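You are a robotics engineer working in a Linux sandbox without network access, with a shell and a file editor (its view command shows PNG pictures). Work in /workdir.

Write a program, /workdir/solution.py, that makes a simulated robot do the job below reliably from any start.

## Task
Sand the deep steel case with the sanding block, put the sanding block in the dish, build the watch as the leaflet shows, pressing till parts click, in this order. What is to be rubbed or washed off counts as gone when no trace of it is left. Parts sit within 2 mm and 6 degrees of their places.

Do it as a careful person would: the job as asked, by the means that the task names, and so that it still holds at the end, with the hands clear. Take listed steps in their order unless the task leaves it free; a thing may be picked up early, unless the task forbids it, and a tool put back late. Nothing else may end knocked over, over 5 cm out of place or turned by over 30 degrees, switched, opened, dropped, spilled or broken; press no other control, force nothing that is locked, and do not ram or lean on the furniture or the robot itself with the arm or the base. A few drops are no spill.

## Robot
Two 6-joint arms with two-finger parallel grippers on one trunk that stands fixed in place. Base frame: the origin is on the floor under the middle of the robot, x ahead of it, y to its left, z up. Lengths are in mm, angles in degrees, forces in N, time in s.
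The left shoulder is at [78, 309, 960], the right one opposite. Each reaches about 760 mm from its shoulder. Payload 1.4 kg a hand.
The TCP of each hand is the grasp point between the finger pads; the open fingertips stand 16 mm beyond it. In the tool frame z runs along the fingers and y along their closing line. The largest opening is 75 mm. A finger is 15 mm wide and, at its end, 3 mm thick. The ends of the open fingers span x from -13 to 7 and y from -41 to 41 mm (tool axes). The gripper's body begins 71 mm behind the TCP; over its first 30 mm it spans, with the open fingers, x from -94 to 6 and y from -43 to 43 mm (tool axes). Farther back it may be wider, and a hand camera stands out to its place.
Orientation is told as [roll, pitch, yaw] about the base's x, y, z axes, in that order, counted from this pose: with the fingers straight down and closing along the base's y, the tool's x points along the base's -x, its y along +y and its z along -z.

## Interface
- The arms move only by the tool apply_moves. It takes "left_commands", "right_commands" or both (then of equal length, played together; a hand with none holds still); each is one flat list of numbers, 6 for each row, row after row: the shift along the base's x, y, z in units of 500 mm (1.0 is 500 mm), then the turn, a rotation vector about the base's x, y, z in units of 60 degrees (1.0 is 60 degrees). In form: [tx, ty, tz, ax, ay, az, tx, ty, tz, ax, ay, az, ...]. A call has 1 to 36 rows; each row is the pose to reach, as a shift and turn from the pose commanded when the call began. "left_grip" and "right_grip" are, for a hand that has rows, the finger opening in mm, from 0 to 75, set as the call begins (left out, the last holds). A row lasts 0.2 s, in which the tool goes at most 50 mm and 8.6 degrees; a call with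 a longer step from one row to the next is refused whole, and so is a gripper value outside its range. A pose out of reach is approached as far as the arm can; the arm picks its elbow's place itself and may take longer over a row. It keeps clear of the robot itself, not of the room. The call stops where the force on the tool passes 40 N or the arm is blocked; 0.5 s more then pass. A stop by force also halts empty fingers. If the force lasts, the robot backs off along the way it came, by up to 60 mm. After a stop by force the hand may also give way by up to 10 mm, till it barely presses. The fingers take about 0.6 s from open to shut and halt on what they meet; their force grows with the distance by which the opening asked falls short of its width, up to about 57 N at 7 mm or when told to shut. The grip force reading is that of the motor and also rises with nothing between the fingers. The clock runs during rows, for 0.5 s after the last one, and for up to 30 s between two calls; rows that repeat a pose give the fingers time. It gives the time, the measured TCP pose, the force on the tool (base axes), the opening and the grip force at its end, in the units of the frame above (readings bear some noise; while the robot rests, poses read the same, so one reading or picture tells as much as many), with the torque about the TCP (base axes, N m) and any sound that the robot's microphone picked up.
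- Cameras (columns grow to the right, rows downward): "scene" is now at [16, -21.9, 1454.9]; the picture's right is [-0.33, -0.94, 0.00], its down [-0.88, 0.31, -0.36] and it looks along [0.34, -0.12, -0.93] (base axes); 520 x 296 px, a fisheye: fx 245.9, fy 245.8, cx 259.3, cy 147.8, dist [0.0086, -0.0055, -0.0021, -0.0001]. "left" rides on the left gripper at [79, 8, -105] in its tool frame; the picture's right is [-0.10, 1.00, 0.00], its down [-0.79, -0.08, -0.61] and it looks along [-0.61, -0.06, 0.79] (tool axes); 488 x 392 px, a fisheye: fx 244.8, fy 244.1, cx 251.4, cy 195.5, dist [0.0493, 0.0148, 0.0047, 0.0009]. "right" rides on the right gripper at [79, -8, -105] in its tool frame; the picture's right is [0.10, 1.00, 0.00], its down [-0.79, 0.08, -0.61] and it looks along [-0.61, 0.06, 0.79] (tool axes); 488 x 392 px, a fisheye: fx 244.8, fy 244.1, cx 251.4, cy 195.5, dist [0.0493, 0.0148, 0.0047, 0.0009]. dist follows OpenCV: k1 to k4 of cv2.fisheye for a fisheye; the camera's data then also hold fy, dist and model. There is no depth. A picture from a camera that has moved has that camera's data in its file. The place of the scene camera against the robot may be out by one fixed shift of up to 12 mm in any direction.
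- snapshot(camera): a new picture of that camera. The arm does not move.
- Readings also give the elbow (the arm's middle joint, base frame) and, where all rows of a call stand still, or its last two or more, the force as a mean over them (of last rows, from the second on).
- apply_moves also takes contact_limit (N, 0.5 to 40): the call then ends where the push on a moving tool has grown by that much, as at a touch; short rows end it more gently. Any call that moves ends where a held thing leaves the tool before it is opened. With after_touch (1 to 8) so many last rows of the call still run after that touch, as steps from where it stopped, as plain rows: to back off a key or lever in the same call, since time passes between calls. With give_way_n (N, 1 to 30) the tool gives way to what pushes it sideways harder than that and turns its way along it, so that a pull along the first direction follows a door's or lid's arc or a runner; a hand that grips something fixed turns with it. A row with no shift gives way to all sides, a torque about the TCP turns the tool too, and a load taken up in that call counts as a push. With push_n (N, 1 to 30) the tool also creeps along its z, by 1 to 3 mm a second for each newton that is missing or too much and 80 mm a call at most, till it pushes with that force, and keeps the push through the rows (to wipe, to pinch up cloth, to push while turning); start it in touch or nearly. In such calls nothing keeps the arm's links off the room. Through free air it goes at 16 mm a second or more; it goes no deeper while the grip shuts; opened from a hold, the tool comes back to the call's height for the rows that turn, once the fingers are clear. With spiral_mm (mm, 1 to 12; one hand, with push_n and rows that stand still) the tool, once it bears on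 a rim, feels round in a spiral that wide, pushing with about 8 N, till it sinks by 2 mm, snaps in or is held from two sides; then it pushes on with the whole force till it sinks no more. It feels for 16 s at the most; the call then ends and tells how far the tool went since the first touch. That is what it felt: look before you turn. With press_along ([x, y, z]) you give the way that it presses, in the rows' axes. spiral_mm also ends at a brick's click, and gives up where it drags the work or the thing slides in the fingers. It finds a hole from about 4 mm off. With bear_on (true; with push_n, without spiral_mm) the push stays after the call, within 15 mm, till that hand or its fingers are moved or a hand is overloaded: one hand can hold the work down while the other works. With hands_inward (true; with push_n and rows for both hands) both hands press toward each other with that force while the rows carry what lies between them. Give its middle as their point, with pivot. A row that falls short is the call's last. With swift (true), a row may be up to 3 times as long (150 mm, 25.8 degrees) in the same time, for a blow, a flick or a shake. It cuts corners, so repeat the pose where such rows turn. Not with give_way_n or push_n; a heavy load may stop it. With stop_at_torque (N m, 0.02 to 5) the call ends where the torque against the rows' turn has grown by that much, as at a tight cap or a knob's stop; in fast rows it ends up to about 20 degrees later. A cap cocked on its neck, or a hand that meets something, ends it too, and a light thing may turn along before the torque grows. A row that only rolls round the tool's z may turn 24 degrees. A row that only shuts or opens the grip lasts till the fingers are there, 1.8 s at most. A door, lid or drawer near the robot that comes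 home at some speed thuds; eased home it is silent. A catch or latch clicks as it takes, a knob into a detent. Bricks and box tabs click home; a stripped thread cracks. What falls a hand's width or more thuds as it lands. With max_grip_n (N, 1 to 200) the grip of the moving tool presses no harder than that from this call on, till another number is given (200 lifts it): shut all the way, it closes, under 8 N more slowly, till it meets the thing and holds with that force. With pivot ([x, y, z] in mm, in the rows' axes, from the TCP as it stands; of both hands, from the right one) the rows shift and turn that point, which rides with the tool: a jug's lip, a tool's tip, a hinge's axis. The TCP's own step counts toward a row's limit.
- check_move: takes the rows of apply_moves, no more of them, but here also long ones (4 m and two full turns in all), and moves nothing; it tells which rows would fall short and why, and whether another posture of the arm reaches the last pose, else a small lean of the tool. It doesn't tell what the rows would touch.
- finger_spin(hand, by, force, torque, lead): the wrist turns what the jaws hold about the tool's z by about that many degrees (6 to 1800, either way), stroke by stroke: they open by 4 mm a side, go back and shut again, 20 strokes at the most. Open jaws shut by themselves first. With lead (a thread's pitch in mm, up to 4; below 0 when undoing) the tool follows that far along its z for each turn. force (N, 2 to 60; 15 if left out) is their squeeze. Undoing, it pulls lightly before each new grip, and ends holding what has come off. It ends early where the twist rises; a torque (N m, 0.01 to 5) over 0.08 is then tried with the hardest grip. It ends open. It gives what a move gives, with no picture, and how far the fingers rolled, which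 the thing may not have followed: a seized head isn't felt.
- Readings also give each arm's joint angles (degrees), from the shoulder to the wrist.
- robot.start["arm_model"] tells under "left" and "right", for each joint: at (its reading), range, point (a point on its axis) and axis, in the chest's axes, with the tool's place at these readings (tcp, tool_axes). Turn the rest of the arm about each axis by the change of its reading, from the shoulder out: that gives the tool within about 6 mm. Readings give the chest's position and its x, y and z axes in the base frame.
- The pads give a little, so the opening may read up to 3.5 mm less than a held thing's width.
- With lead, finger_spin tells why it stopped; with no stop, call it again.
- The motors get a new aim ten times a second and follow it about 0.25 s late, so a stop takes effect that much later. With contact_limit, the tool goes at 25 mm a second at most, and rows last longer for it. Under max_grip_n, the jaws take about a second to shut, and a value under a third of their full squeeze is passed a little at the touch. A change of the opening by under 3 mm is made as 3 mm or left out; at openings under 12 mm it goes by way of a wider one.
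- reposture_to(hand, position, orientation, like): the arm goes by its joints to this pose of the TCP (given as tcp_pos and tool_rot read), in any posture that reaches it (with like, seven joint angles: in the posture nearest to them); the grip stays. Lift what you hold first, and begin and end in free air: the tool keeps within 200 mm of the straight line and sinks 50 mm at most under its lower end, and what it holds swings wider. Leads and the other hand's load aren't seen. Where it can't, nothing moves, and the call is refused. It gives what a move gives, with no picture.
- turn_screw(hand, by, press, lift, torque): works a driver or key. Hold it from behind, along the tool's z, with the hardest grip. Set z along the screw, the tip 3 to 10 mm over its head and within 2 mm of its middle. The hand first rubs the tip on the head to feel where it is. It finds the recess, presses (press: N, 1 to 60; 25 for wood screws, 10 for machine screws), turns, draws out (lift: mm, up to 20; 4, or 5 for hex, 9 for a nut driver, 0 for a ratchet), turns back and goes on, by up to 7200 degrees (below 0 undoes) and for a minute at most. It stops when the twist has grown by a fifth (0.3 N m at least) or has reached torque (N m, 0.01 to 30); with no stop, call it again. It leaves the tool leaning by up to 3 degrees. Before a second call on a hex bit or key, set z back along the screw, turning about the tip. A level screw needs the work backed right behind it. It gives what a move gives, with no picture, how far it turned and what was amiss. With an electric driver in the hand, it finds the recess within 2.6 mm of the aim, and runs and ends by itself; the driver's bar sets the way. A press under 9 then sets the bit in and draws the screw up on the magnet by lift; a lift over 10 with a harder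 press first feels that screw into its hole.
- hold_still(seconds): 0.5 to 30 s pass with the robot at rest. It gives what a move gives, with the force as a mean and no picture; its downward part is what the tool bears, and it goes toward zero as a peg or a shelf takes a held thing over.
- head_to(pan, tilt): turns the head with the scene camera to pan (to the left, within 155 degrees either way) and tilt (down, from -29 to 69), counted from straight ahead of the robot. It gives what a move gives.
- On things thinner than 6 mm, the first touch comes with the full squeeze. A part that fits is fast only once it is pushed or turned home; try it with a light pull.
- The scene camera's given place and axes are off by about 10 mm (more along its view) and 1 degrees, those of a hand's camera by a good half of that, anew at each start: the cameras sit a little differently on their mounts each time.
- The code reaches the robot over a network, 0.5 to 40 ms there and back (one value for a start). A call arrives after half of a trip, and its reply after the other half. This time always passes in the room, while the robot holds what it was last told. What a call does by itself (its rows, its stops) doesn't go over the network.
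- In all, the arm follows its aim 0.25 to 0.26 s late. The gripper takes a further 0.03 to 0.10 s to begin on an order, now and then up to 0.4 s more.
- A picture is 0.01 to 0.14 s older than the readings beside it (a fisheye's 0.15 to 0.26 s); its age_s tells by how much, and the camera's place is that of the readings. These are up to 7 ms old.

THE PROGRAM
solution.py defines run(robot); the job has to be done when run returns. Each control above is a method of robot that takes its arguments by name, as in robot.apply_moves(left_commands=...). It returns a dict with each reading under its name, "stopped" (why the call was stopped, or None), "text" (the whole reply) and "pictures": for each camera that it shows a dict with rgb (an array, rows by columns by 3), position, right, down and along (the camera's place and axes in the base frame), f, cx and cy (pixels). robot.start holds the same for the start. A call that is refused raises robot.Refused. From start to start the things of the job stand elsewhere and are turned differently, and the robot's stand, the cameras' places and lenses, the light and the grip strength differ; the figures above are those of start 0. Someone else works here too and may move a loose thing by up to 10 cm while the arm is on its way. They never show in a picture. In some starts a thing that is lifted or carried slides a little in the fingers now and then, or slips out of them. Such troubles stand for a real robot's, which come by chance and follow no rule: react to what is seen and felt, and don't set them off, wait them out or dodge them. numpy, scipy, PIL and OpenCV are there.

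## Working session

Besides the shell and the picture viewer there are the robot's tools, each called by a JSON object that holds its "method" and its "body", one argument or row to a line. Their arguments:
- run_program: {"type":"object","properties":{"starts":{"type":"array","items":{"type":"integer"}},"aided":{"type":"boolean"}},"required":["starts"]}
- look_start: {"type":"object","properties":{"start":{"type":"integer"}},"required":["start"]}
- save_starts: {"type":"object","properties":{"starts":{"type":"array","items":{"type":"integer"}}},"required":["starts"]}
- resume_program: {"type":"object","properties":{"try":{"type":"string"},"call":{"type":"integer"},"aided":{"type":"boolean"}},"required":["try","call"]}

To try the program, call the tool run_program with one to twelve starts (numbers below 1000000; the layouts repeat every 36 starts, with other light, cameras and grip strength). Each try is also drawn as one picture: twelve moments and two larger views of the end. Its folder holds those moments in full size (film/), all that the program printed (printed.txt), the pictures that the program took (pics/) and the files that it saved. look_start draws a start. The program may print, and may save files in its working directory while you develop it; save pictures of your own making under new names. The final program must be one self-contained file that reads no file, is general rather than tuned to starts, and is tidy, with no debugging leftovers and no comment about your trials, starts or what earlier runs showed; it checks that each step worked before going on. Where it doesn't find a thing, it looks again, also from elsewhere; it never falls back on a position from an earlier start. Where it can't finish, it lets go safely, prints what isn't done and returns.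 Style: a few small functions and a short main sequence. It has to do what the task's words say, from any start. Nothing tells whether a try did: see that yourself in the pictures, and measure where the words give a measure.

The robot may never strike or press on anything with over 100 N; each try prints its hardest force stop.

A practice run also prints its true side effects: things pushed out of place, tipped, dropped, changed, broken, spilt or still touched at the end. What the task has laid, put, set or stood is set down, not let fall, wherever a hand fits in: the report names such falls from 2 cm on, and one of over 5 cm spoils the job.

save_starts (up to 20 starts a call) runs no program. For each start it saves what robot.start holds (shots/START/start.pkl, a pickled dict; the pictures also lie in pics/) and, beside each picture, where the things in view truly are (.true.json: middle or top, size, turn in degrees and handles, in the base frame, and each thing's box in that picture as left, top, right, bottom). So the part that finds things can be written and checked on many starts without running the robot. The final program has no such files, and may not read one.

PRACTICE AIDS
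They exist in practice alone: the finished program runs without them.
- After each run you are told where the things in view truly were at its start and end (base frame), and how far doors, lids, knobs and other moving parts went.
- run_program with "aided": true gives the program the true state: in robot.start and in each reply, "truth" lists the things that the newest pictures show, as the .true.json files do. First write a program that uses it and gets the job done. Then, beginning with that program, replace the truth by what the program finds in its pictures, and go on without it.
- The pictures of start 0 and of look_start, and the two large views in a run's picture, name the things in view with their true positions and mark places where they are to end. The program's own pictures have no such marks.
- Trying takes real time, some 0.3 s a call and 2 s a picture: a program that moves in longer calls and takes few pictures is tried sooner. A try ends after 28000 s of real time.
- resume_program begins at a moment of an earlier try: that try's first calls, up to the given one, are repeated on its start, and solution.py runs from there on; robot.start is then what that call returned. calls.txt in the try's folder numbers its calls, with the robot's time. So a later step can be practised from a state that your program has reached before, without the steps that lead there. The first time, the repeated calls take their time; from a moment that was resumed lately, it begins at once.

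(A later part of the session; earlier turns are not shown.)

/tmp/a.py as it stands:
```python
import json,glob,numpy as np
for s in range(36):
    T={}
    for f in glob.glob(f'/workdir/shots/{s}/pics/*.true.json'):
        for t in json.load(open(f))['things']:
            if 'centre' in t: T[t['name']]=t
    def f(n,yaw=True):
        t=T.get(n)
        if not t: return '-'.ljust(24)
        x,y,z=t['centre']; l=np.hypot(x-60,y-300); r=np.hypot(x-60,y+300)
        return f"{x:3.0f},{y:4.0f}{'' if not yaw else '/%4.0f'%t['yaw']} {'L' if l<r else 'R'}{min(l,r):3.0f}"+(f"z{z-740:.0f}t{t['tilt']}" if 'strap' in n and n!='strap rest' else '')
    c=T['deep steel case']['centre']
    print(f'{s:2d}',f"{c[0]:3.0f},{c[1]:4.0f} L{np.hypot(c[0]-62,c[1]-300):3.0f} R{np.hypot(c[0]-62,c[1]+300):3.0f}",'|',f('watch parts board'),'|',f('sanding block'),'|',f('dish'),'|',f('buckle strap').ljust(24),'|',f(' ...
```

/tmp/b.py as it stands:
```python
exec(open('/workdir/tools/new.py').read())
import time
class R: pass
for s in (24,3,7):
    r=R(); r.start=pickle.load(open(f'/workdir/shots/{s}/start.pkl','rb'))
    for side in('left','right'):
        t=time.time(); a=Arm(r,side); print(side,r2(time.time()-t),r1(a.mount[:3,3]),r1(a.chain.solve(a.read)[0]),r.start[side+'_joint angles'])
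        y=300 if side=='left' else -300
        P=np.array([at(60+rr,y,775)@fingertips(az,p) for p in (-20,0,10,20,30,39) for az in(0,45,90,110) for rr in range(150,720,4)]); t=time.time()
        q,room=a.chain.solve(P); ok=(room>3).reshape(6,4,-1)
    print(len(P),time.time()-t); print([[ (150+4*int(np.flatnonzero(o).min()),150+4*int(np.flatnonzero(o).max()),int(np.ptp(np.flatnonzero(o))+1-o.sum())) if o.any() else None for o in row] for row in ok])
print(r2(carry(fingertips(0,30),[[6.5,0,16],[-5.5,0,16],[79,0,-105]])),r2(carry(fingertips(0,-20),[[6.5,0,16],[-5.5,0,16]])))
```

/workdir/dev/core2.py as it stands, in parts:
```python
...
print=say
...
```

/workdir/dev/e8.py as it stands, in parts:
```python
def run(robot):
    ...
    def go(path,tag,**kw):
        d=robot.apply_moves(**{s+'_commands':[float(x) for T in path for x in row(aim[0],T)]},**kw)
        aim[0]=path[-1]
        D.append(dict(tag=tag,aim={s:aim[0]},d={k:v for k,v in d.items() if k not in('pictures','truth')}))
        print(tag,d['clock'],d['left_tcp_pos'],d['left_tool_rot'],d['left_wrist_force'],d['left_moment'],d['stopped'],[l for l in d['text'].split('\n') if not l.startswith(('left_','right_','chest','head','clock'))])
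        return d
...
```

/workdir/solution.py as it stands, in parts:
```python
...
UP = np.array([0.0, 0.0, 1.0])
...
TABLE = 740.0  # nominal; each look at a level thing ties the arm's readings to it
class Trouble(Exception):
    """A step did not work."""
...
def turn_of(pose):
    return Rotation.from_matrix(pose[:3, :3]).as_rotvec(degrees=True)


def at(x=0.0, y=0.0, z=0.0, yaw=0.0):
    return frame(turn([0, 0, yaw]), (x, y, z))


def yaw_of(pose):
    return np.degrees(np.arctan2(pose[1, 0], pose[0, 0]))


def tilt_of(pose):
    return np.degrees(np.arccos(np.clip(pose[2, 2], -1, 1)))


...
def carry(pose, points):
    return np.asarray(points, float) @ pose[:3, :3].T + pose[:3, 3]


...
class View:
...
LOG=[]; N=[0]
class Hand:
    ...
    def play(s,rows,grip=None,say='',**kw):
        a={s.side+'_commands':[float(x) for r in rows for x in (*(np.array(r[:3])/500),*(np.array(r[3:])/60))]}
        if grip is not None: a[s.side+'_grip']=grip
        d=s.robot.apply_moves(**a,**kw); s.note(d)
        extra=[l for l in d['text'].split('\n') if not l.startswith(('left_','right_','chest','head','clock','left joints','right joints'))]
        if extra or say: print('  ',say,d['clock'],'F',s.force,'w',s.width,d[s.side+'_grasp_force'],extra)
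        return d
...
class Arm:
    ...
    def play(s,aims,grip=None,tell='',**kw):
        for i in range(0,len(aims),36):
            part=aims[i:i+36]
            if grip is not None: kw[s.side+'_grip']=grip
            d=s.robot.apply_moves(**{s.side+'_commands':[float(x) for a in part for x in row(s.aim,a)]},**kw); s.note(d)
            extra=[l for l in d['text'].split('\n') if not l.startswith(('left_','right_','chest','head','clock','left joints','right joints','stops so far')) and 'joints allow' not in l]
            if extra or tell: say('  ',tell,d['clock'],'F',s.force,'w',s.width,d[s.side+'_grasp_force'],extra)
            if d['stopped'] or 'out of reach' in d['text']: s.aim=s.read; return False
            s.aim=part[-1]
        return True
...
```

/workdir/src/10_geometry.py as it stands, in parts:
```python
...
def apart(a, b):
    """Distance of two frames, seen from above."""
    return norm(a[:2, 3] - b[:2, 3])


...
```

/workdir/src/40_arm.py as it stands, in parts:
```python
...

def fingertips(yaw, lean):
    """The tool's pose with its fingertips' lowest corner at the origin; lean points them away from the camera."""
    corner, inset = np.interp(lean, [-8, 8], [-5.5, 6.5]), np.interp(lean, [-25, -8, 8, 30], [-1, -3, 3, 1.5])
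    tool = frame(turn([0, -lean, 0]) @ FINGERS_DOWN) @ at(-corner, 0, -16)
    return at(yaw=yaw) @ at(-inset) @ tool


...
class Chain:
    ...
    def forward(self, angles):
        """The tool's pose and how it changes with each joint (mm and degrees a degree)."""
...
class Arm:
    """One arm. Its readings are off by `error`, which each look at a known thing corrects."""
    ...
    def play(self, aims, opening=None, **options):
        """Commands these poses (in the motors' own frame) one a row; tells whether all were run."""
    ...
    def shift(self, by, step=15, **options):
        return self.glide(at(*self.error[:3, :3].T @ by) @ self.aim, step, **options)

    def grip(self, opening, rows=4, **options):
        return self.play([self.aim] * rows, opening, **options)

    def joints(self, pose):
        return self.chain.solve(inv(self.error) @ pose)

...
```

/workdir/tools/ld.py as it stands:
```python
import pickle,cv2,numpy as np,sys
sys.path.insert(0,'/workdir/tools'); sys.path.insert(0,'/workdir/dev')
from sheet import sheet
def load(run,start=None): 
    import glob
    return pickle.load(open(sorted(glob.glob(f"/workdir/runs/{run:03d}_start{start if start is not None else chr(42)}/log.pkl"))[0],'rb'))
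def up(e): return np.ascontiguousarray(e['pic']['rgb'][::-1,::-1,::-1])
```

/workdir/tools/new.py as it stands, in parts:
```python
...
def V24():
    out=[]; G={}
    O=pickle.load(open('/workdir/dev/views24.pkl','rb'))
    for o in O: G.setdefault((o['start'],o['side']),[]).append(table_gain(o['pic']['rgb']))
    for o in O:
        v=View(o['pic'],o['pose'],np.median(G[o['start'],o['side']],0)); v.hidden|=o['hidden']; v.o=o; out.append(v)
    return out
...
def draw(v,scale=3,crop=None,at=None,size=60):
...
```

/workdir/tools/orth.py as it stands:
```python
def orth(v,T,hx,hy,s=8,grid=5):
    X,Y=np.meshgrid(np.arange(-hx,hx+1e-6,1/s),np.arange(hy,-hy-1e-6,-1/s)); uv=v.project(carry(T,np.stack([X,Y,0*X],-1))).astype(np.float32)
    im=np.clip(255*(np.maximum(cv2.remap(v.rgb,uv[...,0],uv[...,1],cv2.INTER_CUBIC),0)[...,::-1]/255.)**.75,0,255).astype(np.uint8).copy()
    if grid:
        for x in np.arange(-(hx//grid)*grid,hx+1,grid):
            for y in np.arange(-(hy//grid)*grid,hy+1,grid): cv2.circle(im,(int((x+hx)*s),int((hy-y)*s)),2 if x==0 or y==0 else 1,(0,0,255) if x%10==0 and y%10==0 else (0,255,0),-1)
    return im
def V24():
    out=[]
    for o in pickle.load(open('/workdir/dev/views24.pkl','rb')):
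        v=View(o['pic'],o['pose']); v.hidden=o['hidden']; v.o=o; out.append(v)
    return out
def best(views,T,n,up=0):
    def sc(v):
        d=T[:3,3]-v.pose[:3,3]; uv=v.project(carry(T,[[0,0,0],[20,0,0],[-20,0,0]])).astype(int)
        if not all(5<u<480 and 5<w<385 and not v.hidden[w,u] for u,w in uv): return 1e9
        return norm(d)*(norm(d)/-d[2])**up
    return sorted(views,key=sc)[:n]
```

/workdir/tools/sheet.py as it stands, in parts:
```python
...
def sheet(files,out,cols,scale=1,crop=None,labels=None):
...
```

View /workdir/start0/pics/000_scene.png

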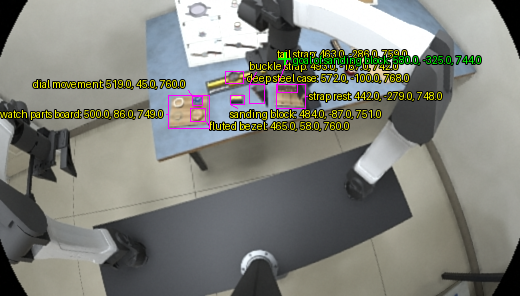

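```bash
cd /workdir; cat > tools/lay.py <<'E'
import json,glob,pickle
def layout(n):
    T={}
    for f in sorted(glob.glob(f'/workdir/shots/{n}/pics/*.true.json')):
        d=json.load(open(f))
        for t in (d if isinstance(d,list) else d.get('things',d.get('truth',[]))):
            if 'centre' in t: T[t['name']]=t
    return T
E
head -c 900 shots/0/pics/000_scene.true.json; echo; python3 -c "
exec(open('tools/lay.py').read())
names=['deep steel case','sanding block','watch parts board','strap rest','tail strap','buckle strap','dish','watch leaflet']
for n in range(36):
    T=layout(n); s=''
    for k in names:
        t=T.get(k)
        s+=(' | %4d %4d %4d'%(t['centre'][0],t['centre'][1],t.get('yaw',0))+(' z%d t%d'%(t['centre'][2]-740,t.get('tilt',0)) if 'buckle' in k else '') if t else ' |       -       ')
    print('%2d'%n,s)
"; ls runs
```

```text
{"time_s": 0.0, "things": [{"name": "sanding block", "centre": [484.0, -87.0, 751.0], "size": [44.0, 25.0, 22.0], "yaw": 72.0, "tilt": 0, "foot_top_z": [740.0, 762.0], "box": [230, 95, 244, 104]}, {"name": "deep steel case", "centre": [572.0, -100.0, 768.0], "size": [59.0, 49.0, 12.0], "yaw": -90.0, "tilt": 0, "foot_top_z": [762.0, 773.0], "box": [225, 71, 243, 83]}, {"name": "dish", "top": [580.0, -325.0, 744.0], "size": [84.0, 74.0], "yaw": -90.0}, {"name": "movement ring", "centre": [536.0, 113.0, 759.0], "size": [37.0, 37.0, 4.0], "yaw": -104.0, "tilt": 0, "foot_top_z": [757.0, 762.0]}, {"name": "dial movement", "centre": [519.0, 45.0, 760.0], "size": [37.0, 37.0, 7.0], "yaw": -174.0, "tilt": 0, "foot_top_z": [757.0, 764.0], "box": [192, 96, 202, 105]}, {"name": "domed watch glass", "centre": [481.0, 127.0, 759.0], "size": [40.0, 40.0, 5.0], "yaw": -104.0, "tilt": 0, "foot_top_z": [7
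 0  |  572 -100  -90 |  484  -87   72 |  500   86 -104 |  442 -279 -111 |  463 -286 -111 |  493 -167 -165 z2 t0 |  580 -325  -90 |       -       
 1  |  422 -100  -90 |  537  124   71 |  297   37  -81 |  292 -247  -89 |  314 -246  -89 |  259 -229 -101 z19 t0 |  430 -325  -90 |  659 -138  -86
 2  |  522    0  -90 |  527  132 -154 |  403  149  -83 |  406 -257  -87 |  428 -255  -87 |  348  -33   80 z2 t0 |  530 -225  -90 |  710  -68  -95
 3  |  572   50  -90 |  475   43  116 |       -        |  436 -158  -77 |  457 -152  -77 |  451 -238  -69 z7 t7 |  567 -165   16 |       -       
 4  |  522 -100  -90 |  355 -197 -165 |  414   97  -93 |  406 -306  -90 |  428 -305  -90 |  355 -288    7 z13 t27 |  530 -325  -90 |  701 -178  -89
 5  |  422  -50  -90 |  347  -32  -97 |  387  125  -76 |  290 -166  -94 |  312 -166  -94 |  247  -89  179 z2 t0 |  420 -249    4 |  643 -121  -80
 6  |  422  100  -90 |  354   69   73 |  358  304 -122 |  303  -81 -122 |  322  -91 -122 |  237  -81   96 z8 t10 |  430 -125  -90 |  629   94  -80
 7  |  522 -100  -90 |  433 -191  -21 |  385    6  -90 |  418 -313  -81 |  440 -309  -81 |  339 -326  -86 z2 t0 |  530 -325  -90 |  710 -113  -91
 8  |  472  -50  -90 |  316  -62  -97 |  383  177  -88 |  334 -255  -83 |  355 -251  -83 |  383  -67  -80 z2 t0 |  465 -259   71 |  704 -110  -88
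 9  |  472   50  -90 |  366  153  -59 |  380  276  -75 |  341  -60 -111 |  362  -67 -111 |  427 -199   97 z2 t0 |  480 -175  -90 |  663  -36  -94
10  |  472  -50  -90 |  356  -46  -24 |  386  155  -58 |  369 -156  -82 |  391 -152  -82 |  330 -105    5 z10 t0 |  480 -275  -90 |       -       
11  |  522  -50  -90 |  579 -115  168 |  521  176  -89 |  382 -234 -102 |  404 -238 -102 |  367 -204  -69 z19 t0 |  530 -275  -90 |       -       
12  |  472    0  -90 |  324  -40   22 |  455  185  -98 |  341 -157  -79 |  362 -152  -79 |  305 -131  -32 z19 t0 |  480 -225  -90 |       -       
13  |  472  -50  -90 |  343  -87  130 |  419  180  -75 |  352 -264  -89 |  374 -263  -90 |  419 -332  -97 z2 t0 |  475 -262   38 |  694 -146  -86
14  |  472    0  -90 |  344   -4  -68 |  350  176  -90 |  344 -203  -83 |  366 -200  -83 |  435 -121  -50 z8 t0 |  480 -225  -90 |  688  -94  -83
15  |  472   50  -90 |  324  -31   71 |  455  226  -93 |  351 -207  -79 |  373 -201  -79 |  372   36  164 z2 t0 |  480 -175  -90 |  642   79  -87
16  |  472  -50  -90 |  320  189  125 |  480  155  -61 |  370 -187  -89 |  392 -186  -89 |  303 -333 -177 z2 t0 |  480 -275  -90 |  706  -77  -82
17  |  572    0  -90 |  510   44  124 |  518  191  -57 |  448 -251  -64 |  467 -240  -64 |  466  -45 -137 z2 t0 |  580 -225  -90 |       -       
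18  |  472  -50  -90 |  348 -130 -142 |  358   92 -114 |  349 -288 -107 |  370 -294 -107 |  303 -244   73 z2 t0 |  480 -275  -90 |  671  -88  -89
19  |  572  -50  -90 |  384  -10   52 |  487  167 -104 |  434 -188  -81 |  455 -183  -81 |  481  -12  128 z2 t0 |  580 -275  -90 |       -       
20  |  472   50  -90 |  354   -3   40 |  369  259 -127 |  348 -178  -83 |  369 -174  -83 |  481 -122 -131 z12 t8 |  462 -198  -84 |  688   -4  -89
21  |  472    0  -90 |  490 -168 -176 |  364  204  -67 |  449 -276 -103 |  471 -279 -103 |  404 -157 -108 z2 t0 |  343   50  165 |  692  -38  -78
22  |  572   50  -90 |  491   33  103 |  468  204  -93 |  455 -117  -63 |  475 -106  -63 |  404 -131   11 z15 t19 |  580 -175  -90 |       -       
23  |  472    0  -90 |  313   18 -117 |  469  227 -103 |  364 -136  -93 |  386 -137  -93 |  496 -202   37 z12 t11 |  513 -209 -109 |  716 -117 -101
24  |  472  100  -90 |  349  115 -127 |  374  285 -120 |  325  -25  -92 |  347  -25  -92 |  321 -181   14 z2 t0 |  480 -125  -90 |  655   77  -94
25  |  522    0  -90 |  441  -62  -70 |  402  225 -107 |  388 -173  -99 |  410 -175  -99 |  342  -31  118 z2 t0 |  530 -225  -90 |       -       
26  |  472   50  -90 |  398  -48  109 |  385  240  -93 |  348 -168  -75 |  369 -161  -75 |  308  -23   -2 z2 t0 |  480 -175  -90 |  688  -28  -99
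27  |  572   50  -90 |  451   82   67 |  452  252  -98 |  435 -154  -95 |  457 -155  -95 |  451  -55 -179 z2 t0 |  580 -175  -90 |       -       
28  |  522  -50  -90 |  380  -42  -71 |  445  133  -71 |  387 -252  -76 |  408 -245  -76 |  401 -140  -82 z2 t0 |  530 -275  -90 |  751  -82  -74
29  |  472   50  -90 |  365   54  -28 |  440  262  -82 |  321 -137  -90 |  343 -136  -90 |  461 -130 -173 z16 t0 |  480 -175  -90 |       -       
30  |  522  -50  -90 |  550  212 -146 |  404  127  -95 |  406 -182  -64 |  426 -171  -64 |  436  -19  -89 z2 t0 |  530 -275  -90 |       -       
31  |  422  100  -90 |  295  171   47 |  340  288  -91 |  309  -20  -88 |  331  -18  -88 |  262   28  125 z15 t18 |  426  -95 -165 |  649   85  -75
32  |  422 -100  -90 |  280 -110 -155 |  381   97  -70 |  294 -325 -101 |  316 -329 -101 |  217 -399  179 z2 t0 |  430 -325  -90 |  617  -68  -96
33  |  422   50  -90 |  287  -17  163 |  327  191  -94 |  290 -162  -95 |  312 -162  -95 |  381 -145   90 z9 t44 |  430 -175  -90 |  620  -96  -96
34  |  472  -50  -90 |  388  -50 -174 |  380  124  -89 |  337 -184  -73 |  358 -176  -73 |  375 -335   27 z2 t0 |  480 -275  -90 |  653 -148  -94
35  |  522  100  -90 |  436   54   78 |  532  304 -105 |  391 -169  -88 |  413 -167  -88 |  316  -74 -111 z2 t0 |  530 -125  -90 |       -       
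003_start1
004_start24
005_start24
006_start24
007_start24
008_start24
009_start24
009_start3
010_start24
011_start24
013_start132
013_start24
013_start60
013_start96
014_start132
014_start24
014_start60
014_start96
```

```bash
cd /workdir; python3 -c "
exec(open('tools/new.py').read())
V=V24(); print([(i,v.o['run'],v.o['tag']) for i,v in enumerate(V)][:60])
sheet([draw(V[i],1.3) for i in (0,2,4,6,8,10)],'v/a.png',3,1)
"; ls runs/014_start24 runs/014_start24/film | head -40
```

```text
[(0, 14, 'b0'), (1, 14, 'b1'), (2, 14, 'h0'), (3, 14, 'h1'), (4, 14, 'h2'), (5, 14, 'after'), (6, 14, 'b0'), (7, 14, 'b1'), (8, 14, 'h0'), (9, 14, 'h1'), (10, 14, 'above'), (11, 14, 'h2'), (12, 14, 'after'), (13, 14, 'b0'), (14, 14, 'b1'), (15, 14, 'h0'), (16, 14, 'h1'), (17, 14, 'above'), (18, 14, 'h2'), (19, 14, 'b0'), (20, 14, 'b1'), (21, 14, 'h0'), (22, 14, 'h1'), (23, 14, 'above'), (24, 14, 'h2'), (25, 14, 'b0'), (26, 14, 'b1'), (27, 14, 'h0'), (28, 14, 'h1'), (29, 14, 'h2'), (30, 14, 'after'), (31, 14, 'b0'), (32, 14, 'b1'), (33, 14, 'h0'), (34, 14, 'h1'), (35, 14, 'above'), (36, 14, 'h2'), (37, 14, 'after'), (38, 14, 'b0'), (39, 14, 'b1'), (40, 14, 'h0'), (41, 14, 'h1'), (42, 14, 'above'), (43, 14, 'h2'), (44, 14, 'b0'), (45, 14, 'b1'), (46, 14, 'h0'), (47, 14, 'h1'), (48, 14, 'above'), (49, 14, 'h2'), (50, 14, 'b0'), (51, 14, 'b1'), (52, 14, 'h0'), (53, 14, 'h1'), (54, 14, 'h2'), (55, 14, 'after'), (56, 14, 'b0'), (57, 14, 'b1'), (58, 14, 'h0'), (59, 14, 'h1')]
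runs/014_start24:
calls.txt
film
film.png
log.pkl
log.txt
pics
printed.txt
solution.py

runs/014_start24/film:
00_0s.png
01_17s.png
02_37s.png
03_55s.png
04_75s.png
05_97s.png
06_112s.png
07_136s.png
08_161s.png
09_193s.png
10_228s.png
11_260s.png
```

View /workdir/v/a.png

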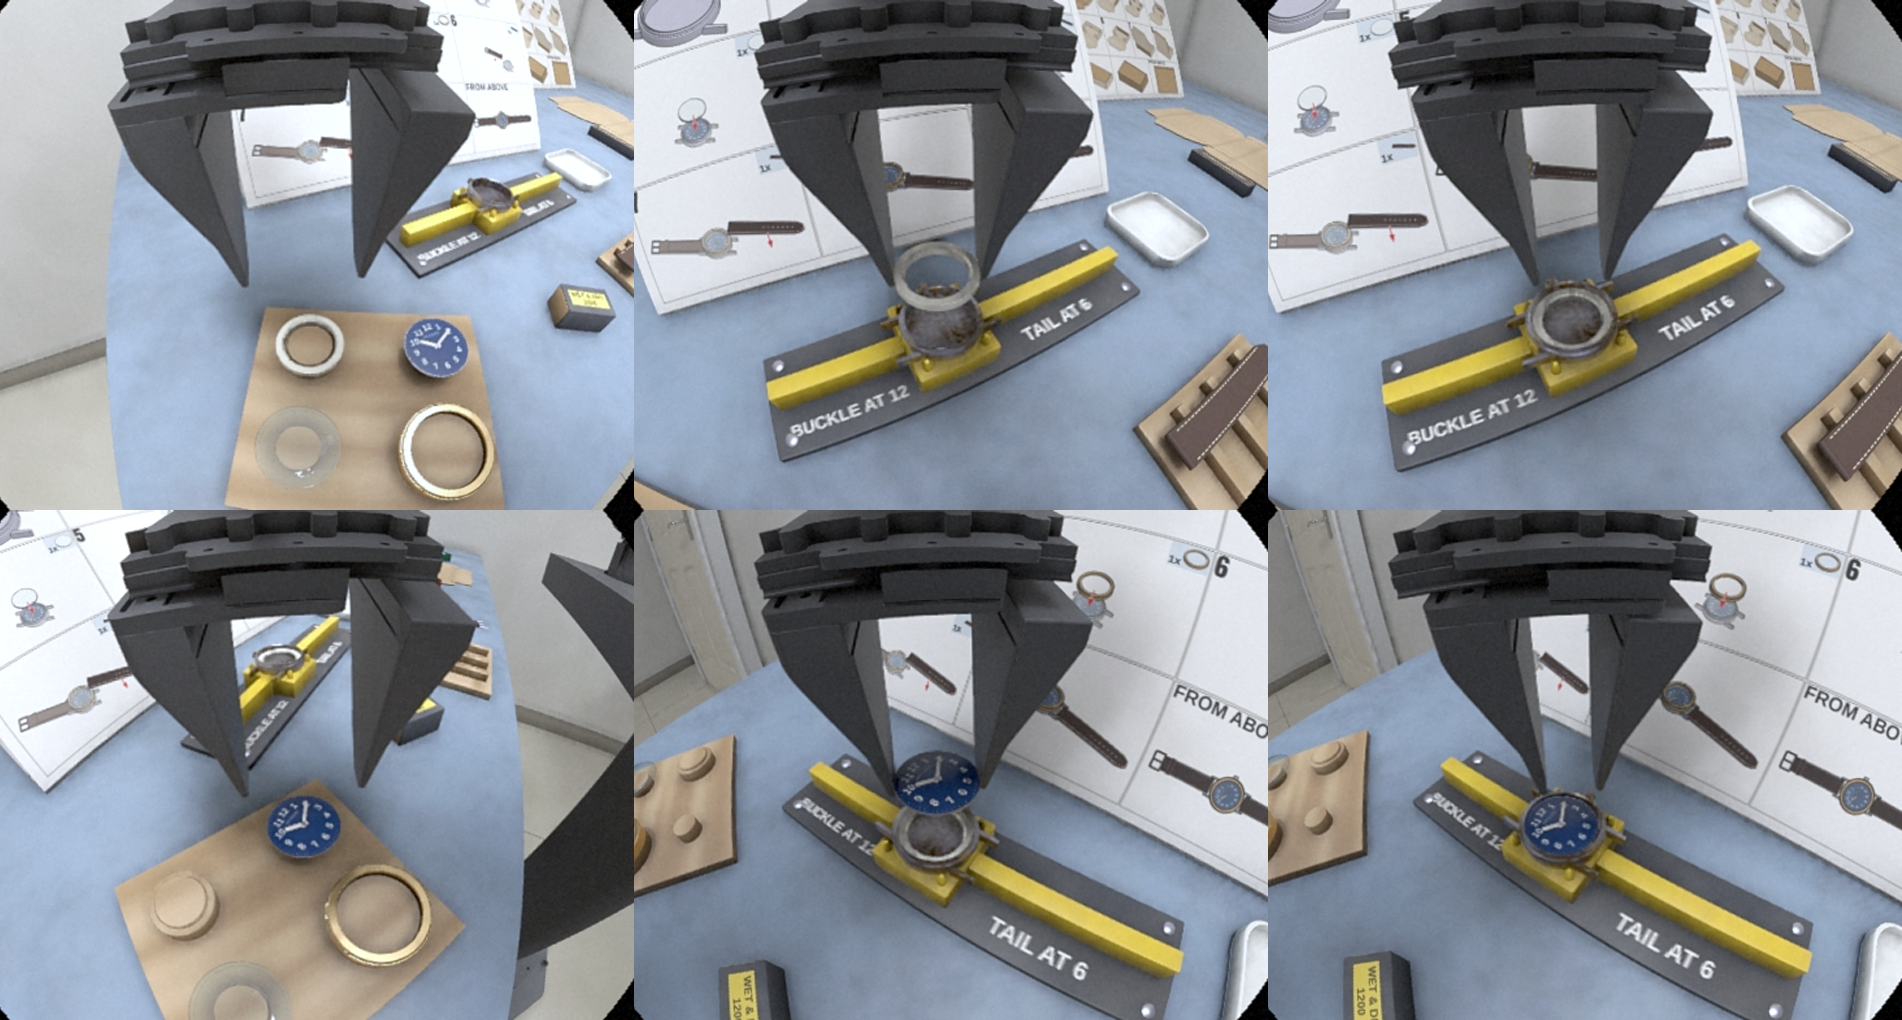

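```bash
cd /workdir; ls v | head -50; python3 -c "
exec(open('tools/new.py').read())
for r in (3,4):
  try:
    L=load(r); print(r,[(i,e['tag']) for i,e in enumerate(L)])
  except Exception as e: print(r,e)
"; ls runs/003_start1 runs/003_start1/pics | head -40
```

```text
a.png
b.png
3 list index out of range
4 [(0, 'grip75'), (1, 'grip60'), (2, 'grip45'), (3, 'grip30'), (4, 'grip15'), (5, 'grip0'), (6, 'grip75'), (7, 'case'), (8, 'case'), (9, 'case'), (10, 'case'), (11, 'case'), (12, 'case'), (13, 'case'), (14, 'case'), (15, 'case'), (16, 'case'), (17, 'case'), (18, 'case'), (19, 'case'), (20, 'case'), (21, 'case'), (22, 'case'), (23, 'case'), (24, 'case'), (25, 'board'), (26, 'board'), (27, 'board'), (28, 'board'), (29, 'board'), (30, 'board'), (31, 'board'), (32, 'board'), (33, 'board'), (34, 'board'), (35, 'block'), (36, 'block'), (37, 'block'), (38, 'fingers'), (39, 'fingers'), (40, 'fingers'), (41, 'fingers'), (42, 'fingers'), (43, 'strap rest'), (44, 'strap rest'), (45, 'strap rest'), (46, 'strap rest'), (47, 'buckle strap'), (48, 'buckle strap'), (49, 'buckle strap'), (50, 'buckle strap'), (51, 'dish'), (52, 'dish'), (53, 'dish'), (54, 'dish'), (55, 'grip75'), (56, 'grip60'), (57, 'grip45'), (58, 'grip30'), (59, 'grip15'), (60, 'grip0'), (61, 'grip75')]
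runs/003_start1:
calls.txt
film
film.png
pics
printed.txt
solution.py

runs/003_start1/pics:
000_left.json
000_left.png
000_right.json
000_right.png
000_scene.json
000_scene.png
003_right.json
003_right.png
006_right.json
006_right.png
008_right.json
008_right.png
010_right.json
010_right.png
012_right.json
012_right.png
015_right.json
015_right.png
017_right.json
017_right.png
019_right.json
019_right.png
021_right.json
021_right.png
025_right.json
025_right.png
027_right.json
027_right.png
029_right.json
029_right.png
031_right.json
```

```bash
cd /workdir; python3 -c "
exec(open('tools/new.py').read())
fs=sorted(glob.glob('runs/003_start1/pics/*_right.png')); print(len(fs))
sheet([cv2.imread(f)[::-1,::-1] for f in fs[1:17]],'v/a.png',4,1,labels=[f[-13:] for f in fs[1:17]])
"
```

```text
17
```

View /workdir/v/a.png

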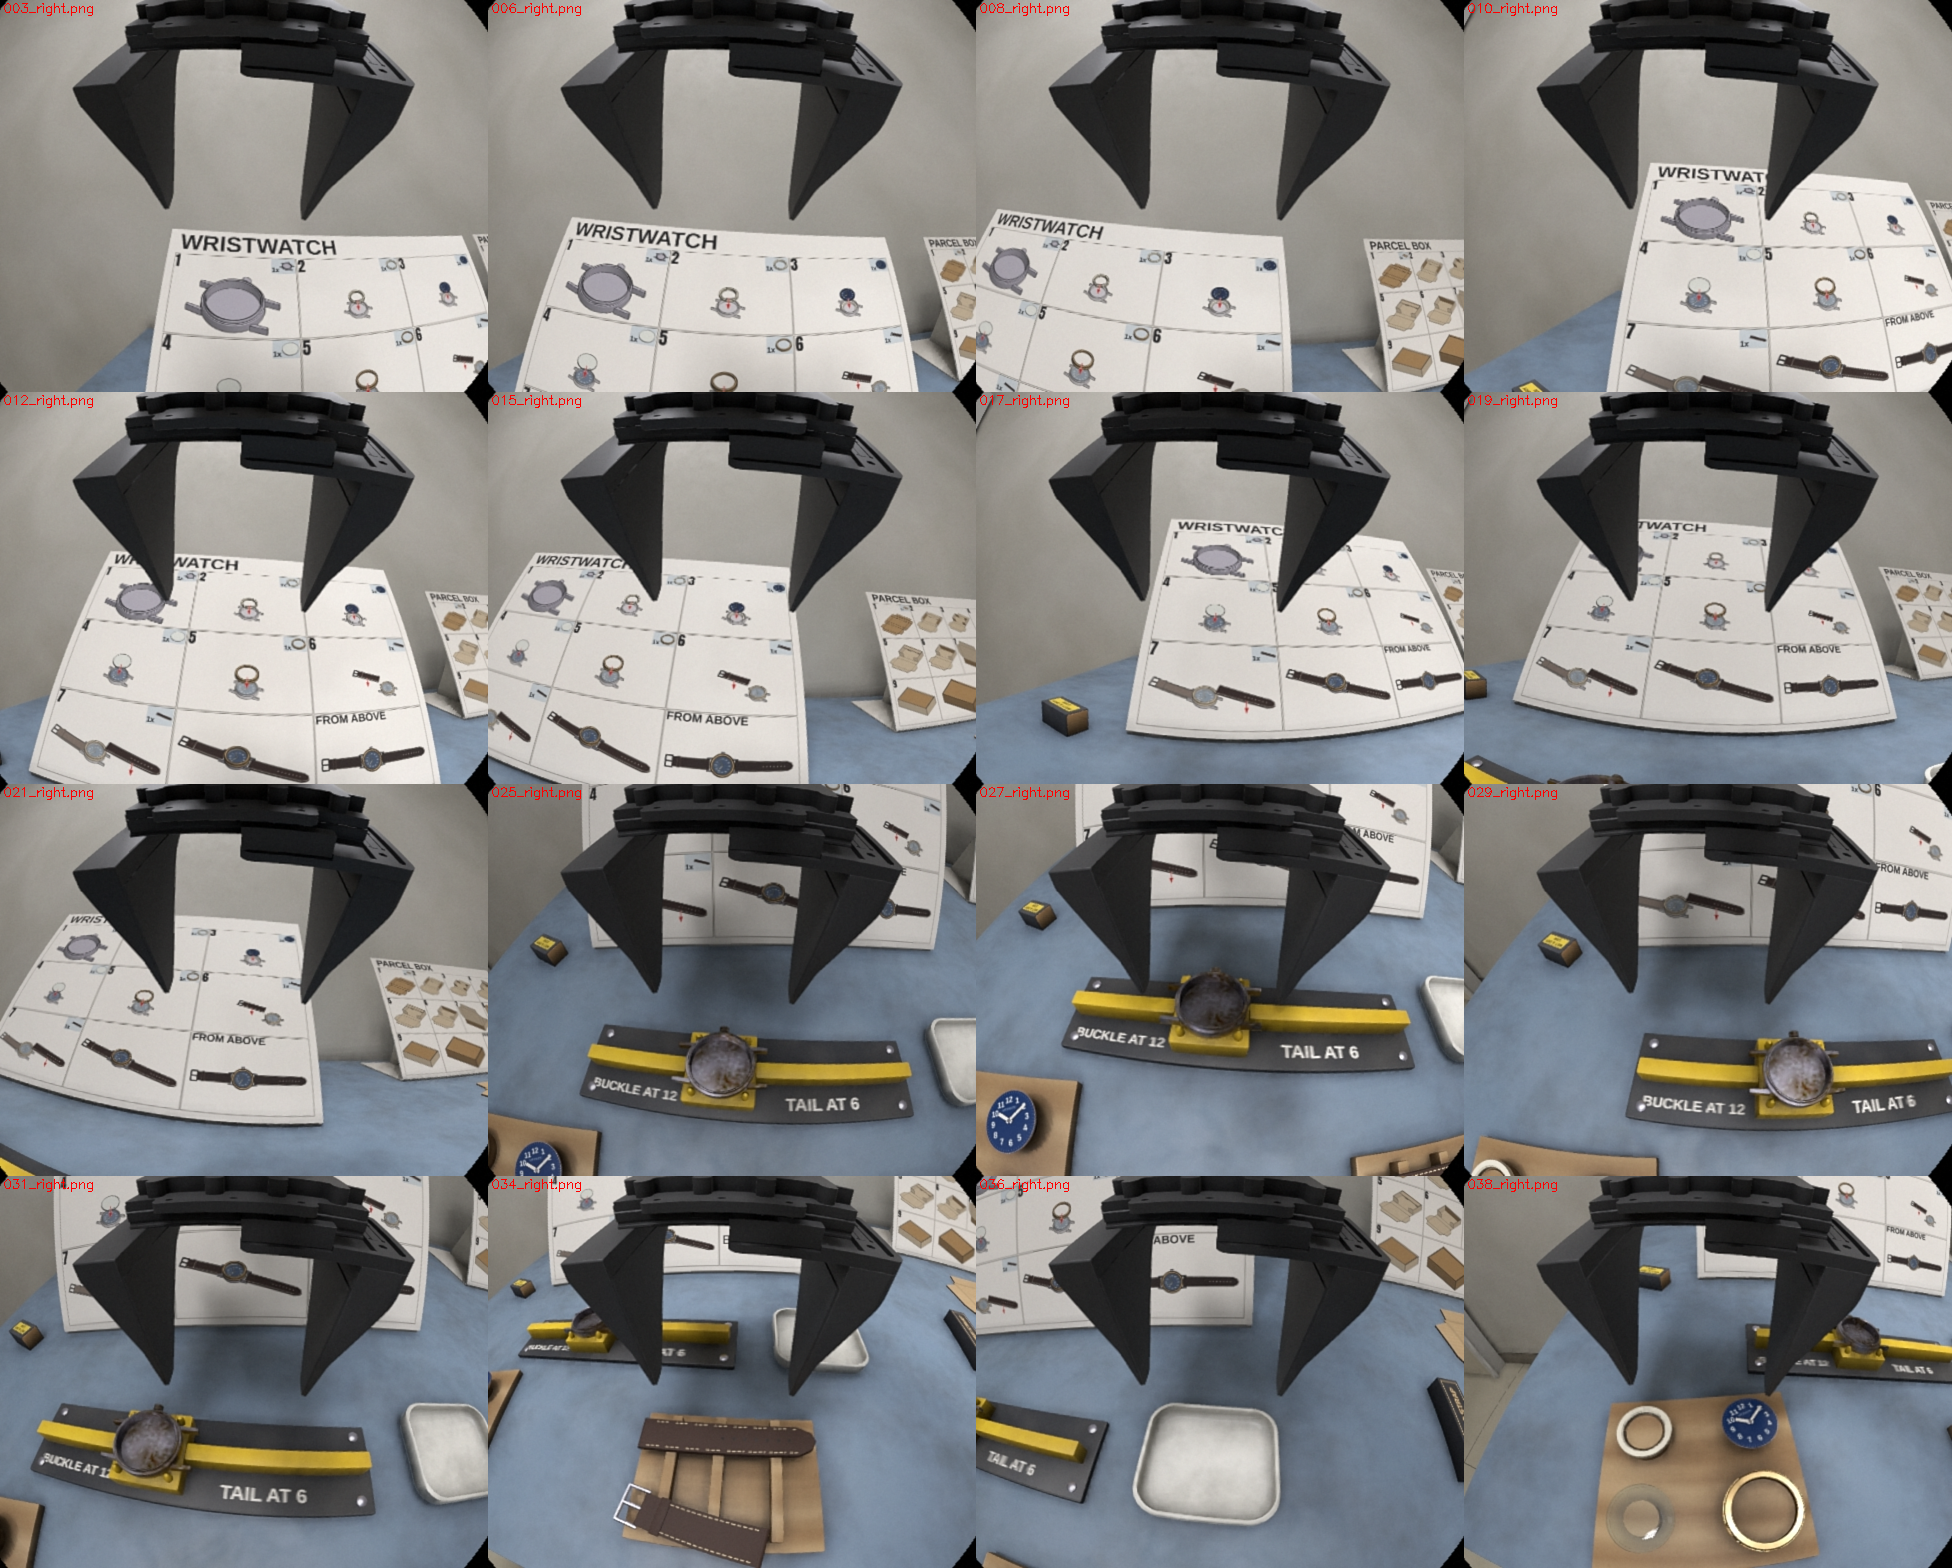

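```bash
cd /workdir; python3 - <<'E'
s=open('src/40_arm.py').read()
s=s.replace('''    def grip(self, opening, rows=4, **options):''','''    def lowest(self, poses):
        """The height of the lowest point of the fingertips and the load, at these tool poses."""
        points = [(0, 0, 16), *(carry(self.held, self.load.corners) if self.load else ())]
        return (poses[..., 2, :3] @ np.transpose(points)).min(-1) + poses[..., 2, 3]

    def raised(self, pose):
        return at(z=max(CRUISE - self.lowest(pose), 0)) @ pose

    def travel(self, pose, opening=None):
        """Rises over the things on the table and swings by the joints to a pose, or to over it."""
        if self.lowest(self.pose) < CRUISE - 5:
            self.shift((CRUISE - self.lowest(self.pose)) * UP, 12, rests=0)
        ends = np.array([self.pose, self.raised(pose)])
        start, end = self.joints(ends)[0]
        rates = abs(end - start) / [3, 3, 3, 5, 5, 5]
        shares = np.sin(np.linspace(0, np.pi / 2, int(1.6 * norm(rates)) + 3)[1:]) ** 2
        path = self.error @ self.chain.forward(start + shares[:, None] * (end - start))[0]
        path[:, 2, 3] += np.interp(shares, [0, 1], self.lowest(ends)) - self.lowest(path)
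        if not self.play([*inv(self.error) @ path, inv(self.error) @ path[-1]], opening):
            raise Trouble(f"the {self.side} arm was stopped on its way")
        if norm(self.aim[:3, 3] - self.read[:3, 3]) > 6:
            self.aim = self.read

    def park(self):
        pose = at(240, 440 * np.sign(self.chain.points[0, 1]), TABLE + 200) @ fingertips(0, 0)
        if apart(self.pose, pose) > 20:
            self.travel(pose)

    def grip(self, opening, rows=4, **options):''')
s=s.replace('''

def fingertips(yaw''','''CRUISE = TABLE + 50  # nothing but the leaflets stands this high


def fingertips(yaw''',1)
open('src/40_arm.py','w').write(s)
E
cat > dev/harness.py <<'E'

# ================================================================== DEV HARNESS
import pickle, builtins, functools, time, traceback
np.set_printoptions(linewidth=220, suppress=True)
_out = open('log.txt', 'w'); LOG = []; TRUTH = {}; CLOCK = [0]; DEPTH = [0]
def r1(x): return np.round(x, 1)
def r2(x): return np.round(x, 2)
def say(*a): builtins.print(f'{CLOCK[0]:6.1f}', ' ' * DEPTH[0], *a, file=_out, flush=True)
def P(T): return f'({T[0,3]:.1f} {T[1,3]:.1f} {T[2,3]-TABLE:.1f} yaw {yaw_of(T):.1f} tilt {min(tilt_of(T),180-tilt_of(T)):.1f})'
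def show(x):
    if isinstance(x, Thing): return x.name
    if isinstance(x, Arm): return x.side
    if isinstance(x, View): return f'#{getattr(x,"index","?")}'
    if isinstance(x, np.ndarray): return P(x) if x.shape == (4, 4) else str(r2(x)) if x.size < 8 else f'<{x.shape}>'
    if isinstance(x, (list, tuple)): return '[' + ' '.join(map(show, x)) + ']' if len(x) < 7 else f'<{len(x)}>'
    if isinstance(x, (float, np.floating)): return f'{x:.2f}'
    return str(x) if isinstance(x, (int, str, bool, np.bool_, type(None))) else '.'
def traced(f, name, quiet=False):
    @functools.wraps(f)
    def g(*a, **k):
        if not quiet: say('>', name, *map(show, a))
        DEPTH[0] += 1
        try: r = f(*a, **k)
        except Exception as e: DEPTH[0] -= 1; say('!', name, repr(e)); raise
        DEPTH[0] -= 1
        if quiet: say('=', name, *map(show, a), '->', show(r))
        elif r is not None: say('<', name, show(r))
        return r
    return g
class Spy:
    def __init__(s, robot): s.robot = robot; s.start = robot.start; s.Refused = robot.Refused; s.truth(robot.start)
    def truth(s, d):
        s.seen = {t['name']: t for t in d.get('truth') or [] if 'centre' in t or 'top' in t}; TRUTH.update(s.seen)
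    def snapshot(s, **k):
        d = s.robot.snapshot(**k); s.truth(d); return d
    def apply_moves(s, **k):
        d = s.robot.apply_moves(**k); CLOCK[0] = d['clock']; s.last = d
        extra = [l for l in d['text'].split('\n') if not l.startswith(('left_', 'right_', 'chest', 'head', 'clock', 'left joints', 'right joints', 'stops so far')) and 'joints allow' not in l]
        if extra: say('   TEXT', extra, d['left_wrist_force' if 'left_commands' in k else 'right_wrist_force'])
        return d
_look = Arm.look
def look(s, *a, **k):
    v = _look(s, *a, **k); v.index = len(LOG); v.entry = dict(pic=v.picture, side=s.side, read=s.read, error=s.error, mount=s.mount, width=s.width, balance=s.balance,
        truth=dict(s.robot.seen), clock=CLOCK[0], tag=traceback.extract_stack(limit=2)[0].name, load=s.load and s.load.name, held=s.held, fits=[], view=v)
    LOG.append(v.entry); return v
Arm.look = look
_fit = View.fit
def fit(s, thing, guess, *a, **k):
    pose, q = _fit(s, thing, guess, *a, **k)
    if hasattr(s, 'entry'):
        s.entry['fits'].append((thing.name, guess, pose, q, s.pose)); d = inv(guess) @ pose
        if not QUIET[0]: say(f'fit #{s.index} {thing.name} q {q:.2f}', P(pose), 'moved', r1(d[:3, 3]), r1(turn_of(d)))
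    return pose, q
View.fit = fit; QUIET = [False]
_run = run
def run(robot):
    t = time.process_time()
    try: _run(Spy(robot))
    except BaseException: say(traceback.format_exc()); raise
    finally:
        say('END cpu', time.process_time() - t)
        for e in LOG: e['pose'] = e.pop('view').pose
        pickle.dump(LOG, open('log.pkl', 'wb'))
E
cat > mk.sh <<'E'
#!/bin/bash
# ./mk.sh            -> clean solution.py
# ./mk.sh a.py b.py  -> src + dev/a.py + harness + dev/b.py ... ("H" stands for the harness)
cd /workdir; cat src/*.py > solution.py
for f in "$@"; do if [ $f = H ]; then cat dev/harness.py; else cat dev/$f; fi >> solution.py; done
python3 -m py_compile solution.py && wc -l solution.py
E
chmod +x mk.sh
cat > dev/e12.py <<'E'

def run(robot):
    arms=[Arm(robot,s) for s in ('left','right')]
    for arm,other,ys in ((arms[0],arms[1],(260,70)),(arms[1],arms[0],(-290,-100))):
        other.park()
        for x,y in ((310,ys[0]),(430,ys[0]),(430,ys[1]),(310,ys[1])):
            arm.travel(at(x,y,TABLE+200)@fingertips(0,0),75); arm.look(); say(arm.side,r1(arm.aim[:3,3]-arm.read[:3,3]),r2(turn_of(arm.aim@inv(arm.read))))
E
./mk.sh e12.py H; python3 - <<'E'
exec(open('/workdir/tools/new.py').read())
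class R: start=pickle.load(open('/workdir/shots/0/start.pkl','rb'))
for side,ys in (('left',(260,70)),('right',(-290,-100))):
    a=Arm(R,side); print(a.chain.limits.T)
    for x,y in ((310,ys[0]),(430,ys[0]),(430,ys[1]),(310,ys[1]),(240,440*np.sign(ys[0]))): print(x,y,[r1(v) for v in a.joints(at(x,y,TABLE+200)@fingertips(0,0))])
E
```

```text
598 solution.py
[[-148.  -88.    2.  -88.    2. -118.]
 [ 173.  118.  175.   88.  178.  118.]]
310 260 [array([  7.7,   5.7, 104. ,  70.2,  90. ,   7.7]), np.float64(17.8)]
430 260 [array([ 5.5, 33.2, 67. , 79.8, 90. ,  5.5]), np.float64(8.2)]
430 70 [array([29. , 55.2, 28.7, 96.1, 90. , 29. ]), np.float64(-8.1)]
310 70 [array([38. , 22.6, 82.8, 74.6, 90. , 38. ]), np.float64(13.4)]
240 440 [array([-32. ,  -1.3, 111.4,  70. ,  90. , -32. ]), np.float64(18.0)]
[[-148.  -88.    2.  -88.    2. -118.]
 [ 173.  118.  175.   88.  178.  118.]]
310 -290 [array([  2. ,   5.2, 104.7,  70.2,  90. ,   2. ]), np.float64(17.8)]
430 -290 [array([ 1.4, 32.7, 67.8, 79.5, 90. ,  1.4]), np.float64(8.5)]
430 -100 [array([25.8, 47.5, 43. , 89.5, 90. , 25.8]), np.float64(-1.5)]
310 -100 [array([34.2, 18.6, 88.3, 73.1, 90. , 34.2]), np.float64(14.9)]
240 -440 [array([-31.9,  -1.4, 111.4,  69.9,  90. , -31.9]), np.float64(18.1)]
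```

```bash
cd /workdir; cat > dev/e12.py <<'E'

def run(robot):
    arms=[Arm(robot,s) for s in ('left','right')]
    for arm,other,sg in ((arms[0],arms[1],1),(arms[1],arms[0],-1)):
        other.park()
        for x,y,lean in ((280,270,-10),(420,270,8),(420,80,8),(280,80,-10)):
            arm.travel(at(x,sg*y,TABLE+180)@fingertips(0,lean),75); arm.look(); say(arm.side,r1(arm.aim[:3,3]-arm.read[:3,3]),r2(turn_of(arm.aim@inv(arm.read))))
E
./mk.sh e12.py H; python3 - <<'E'
exec(open('/workdir/tools/new.py').read())
class R: start=pickle.load(open('/workdir/shots/0/start.pkl','rb'))
a=Arm(R,'left')
for x,y,lean in ((280,270,-10),(420,270,8),(420,80,8),(280,80,-10)): print(x,y,[r1(v) for v in a.joints(at(x,y,TABLE+180)@fingertips(0,lean))])
E
```

```text
598 solution.py
280 270 [array([  5.8,   8.8, 107.6,  73.6,  89. ,   5.8]), np.float64(14.4)]
420 270 [array([ 4.5, 22.6, 86.4, 63.1, 90.6,  4.4]), np.float64(24.9)]
420 80 [array([30. , 37.2, 64.2, 71.7, 94. , 29.7]), np.float64(16.3)]
280 80 [array([37. , 23.8, 88.1, 76.2, 84. , 36.5]), np.float64(11.8)]
```

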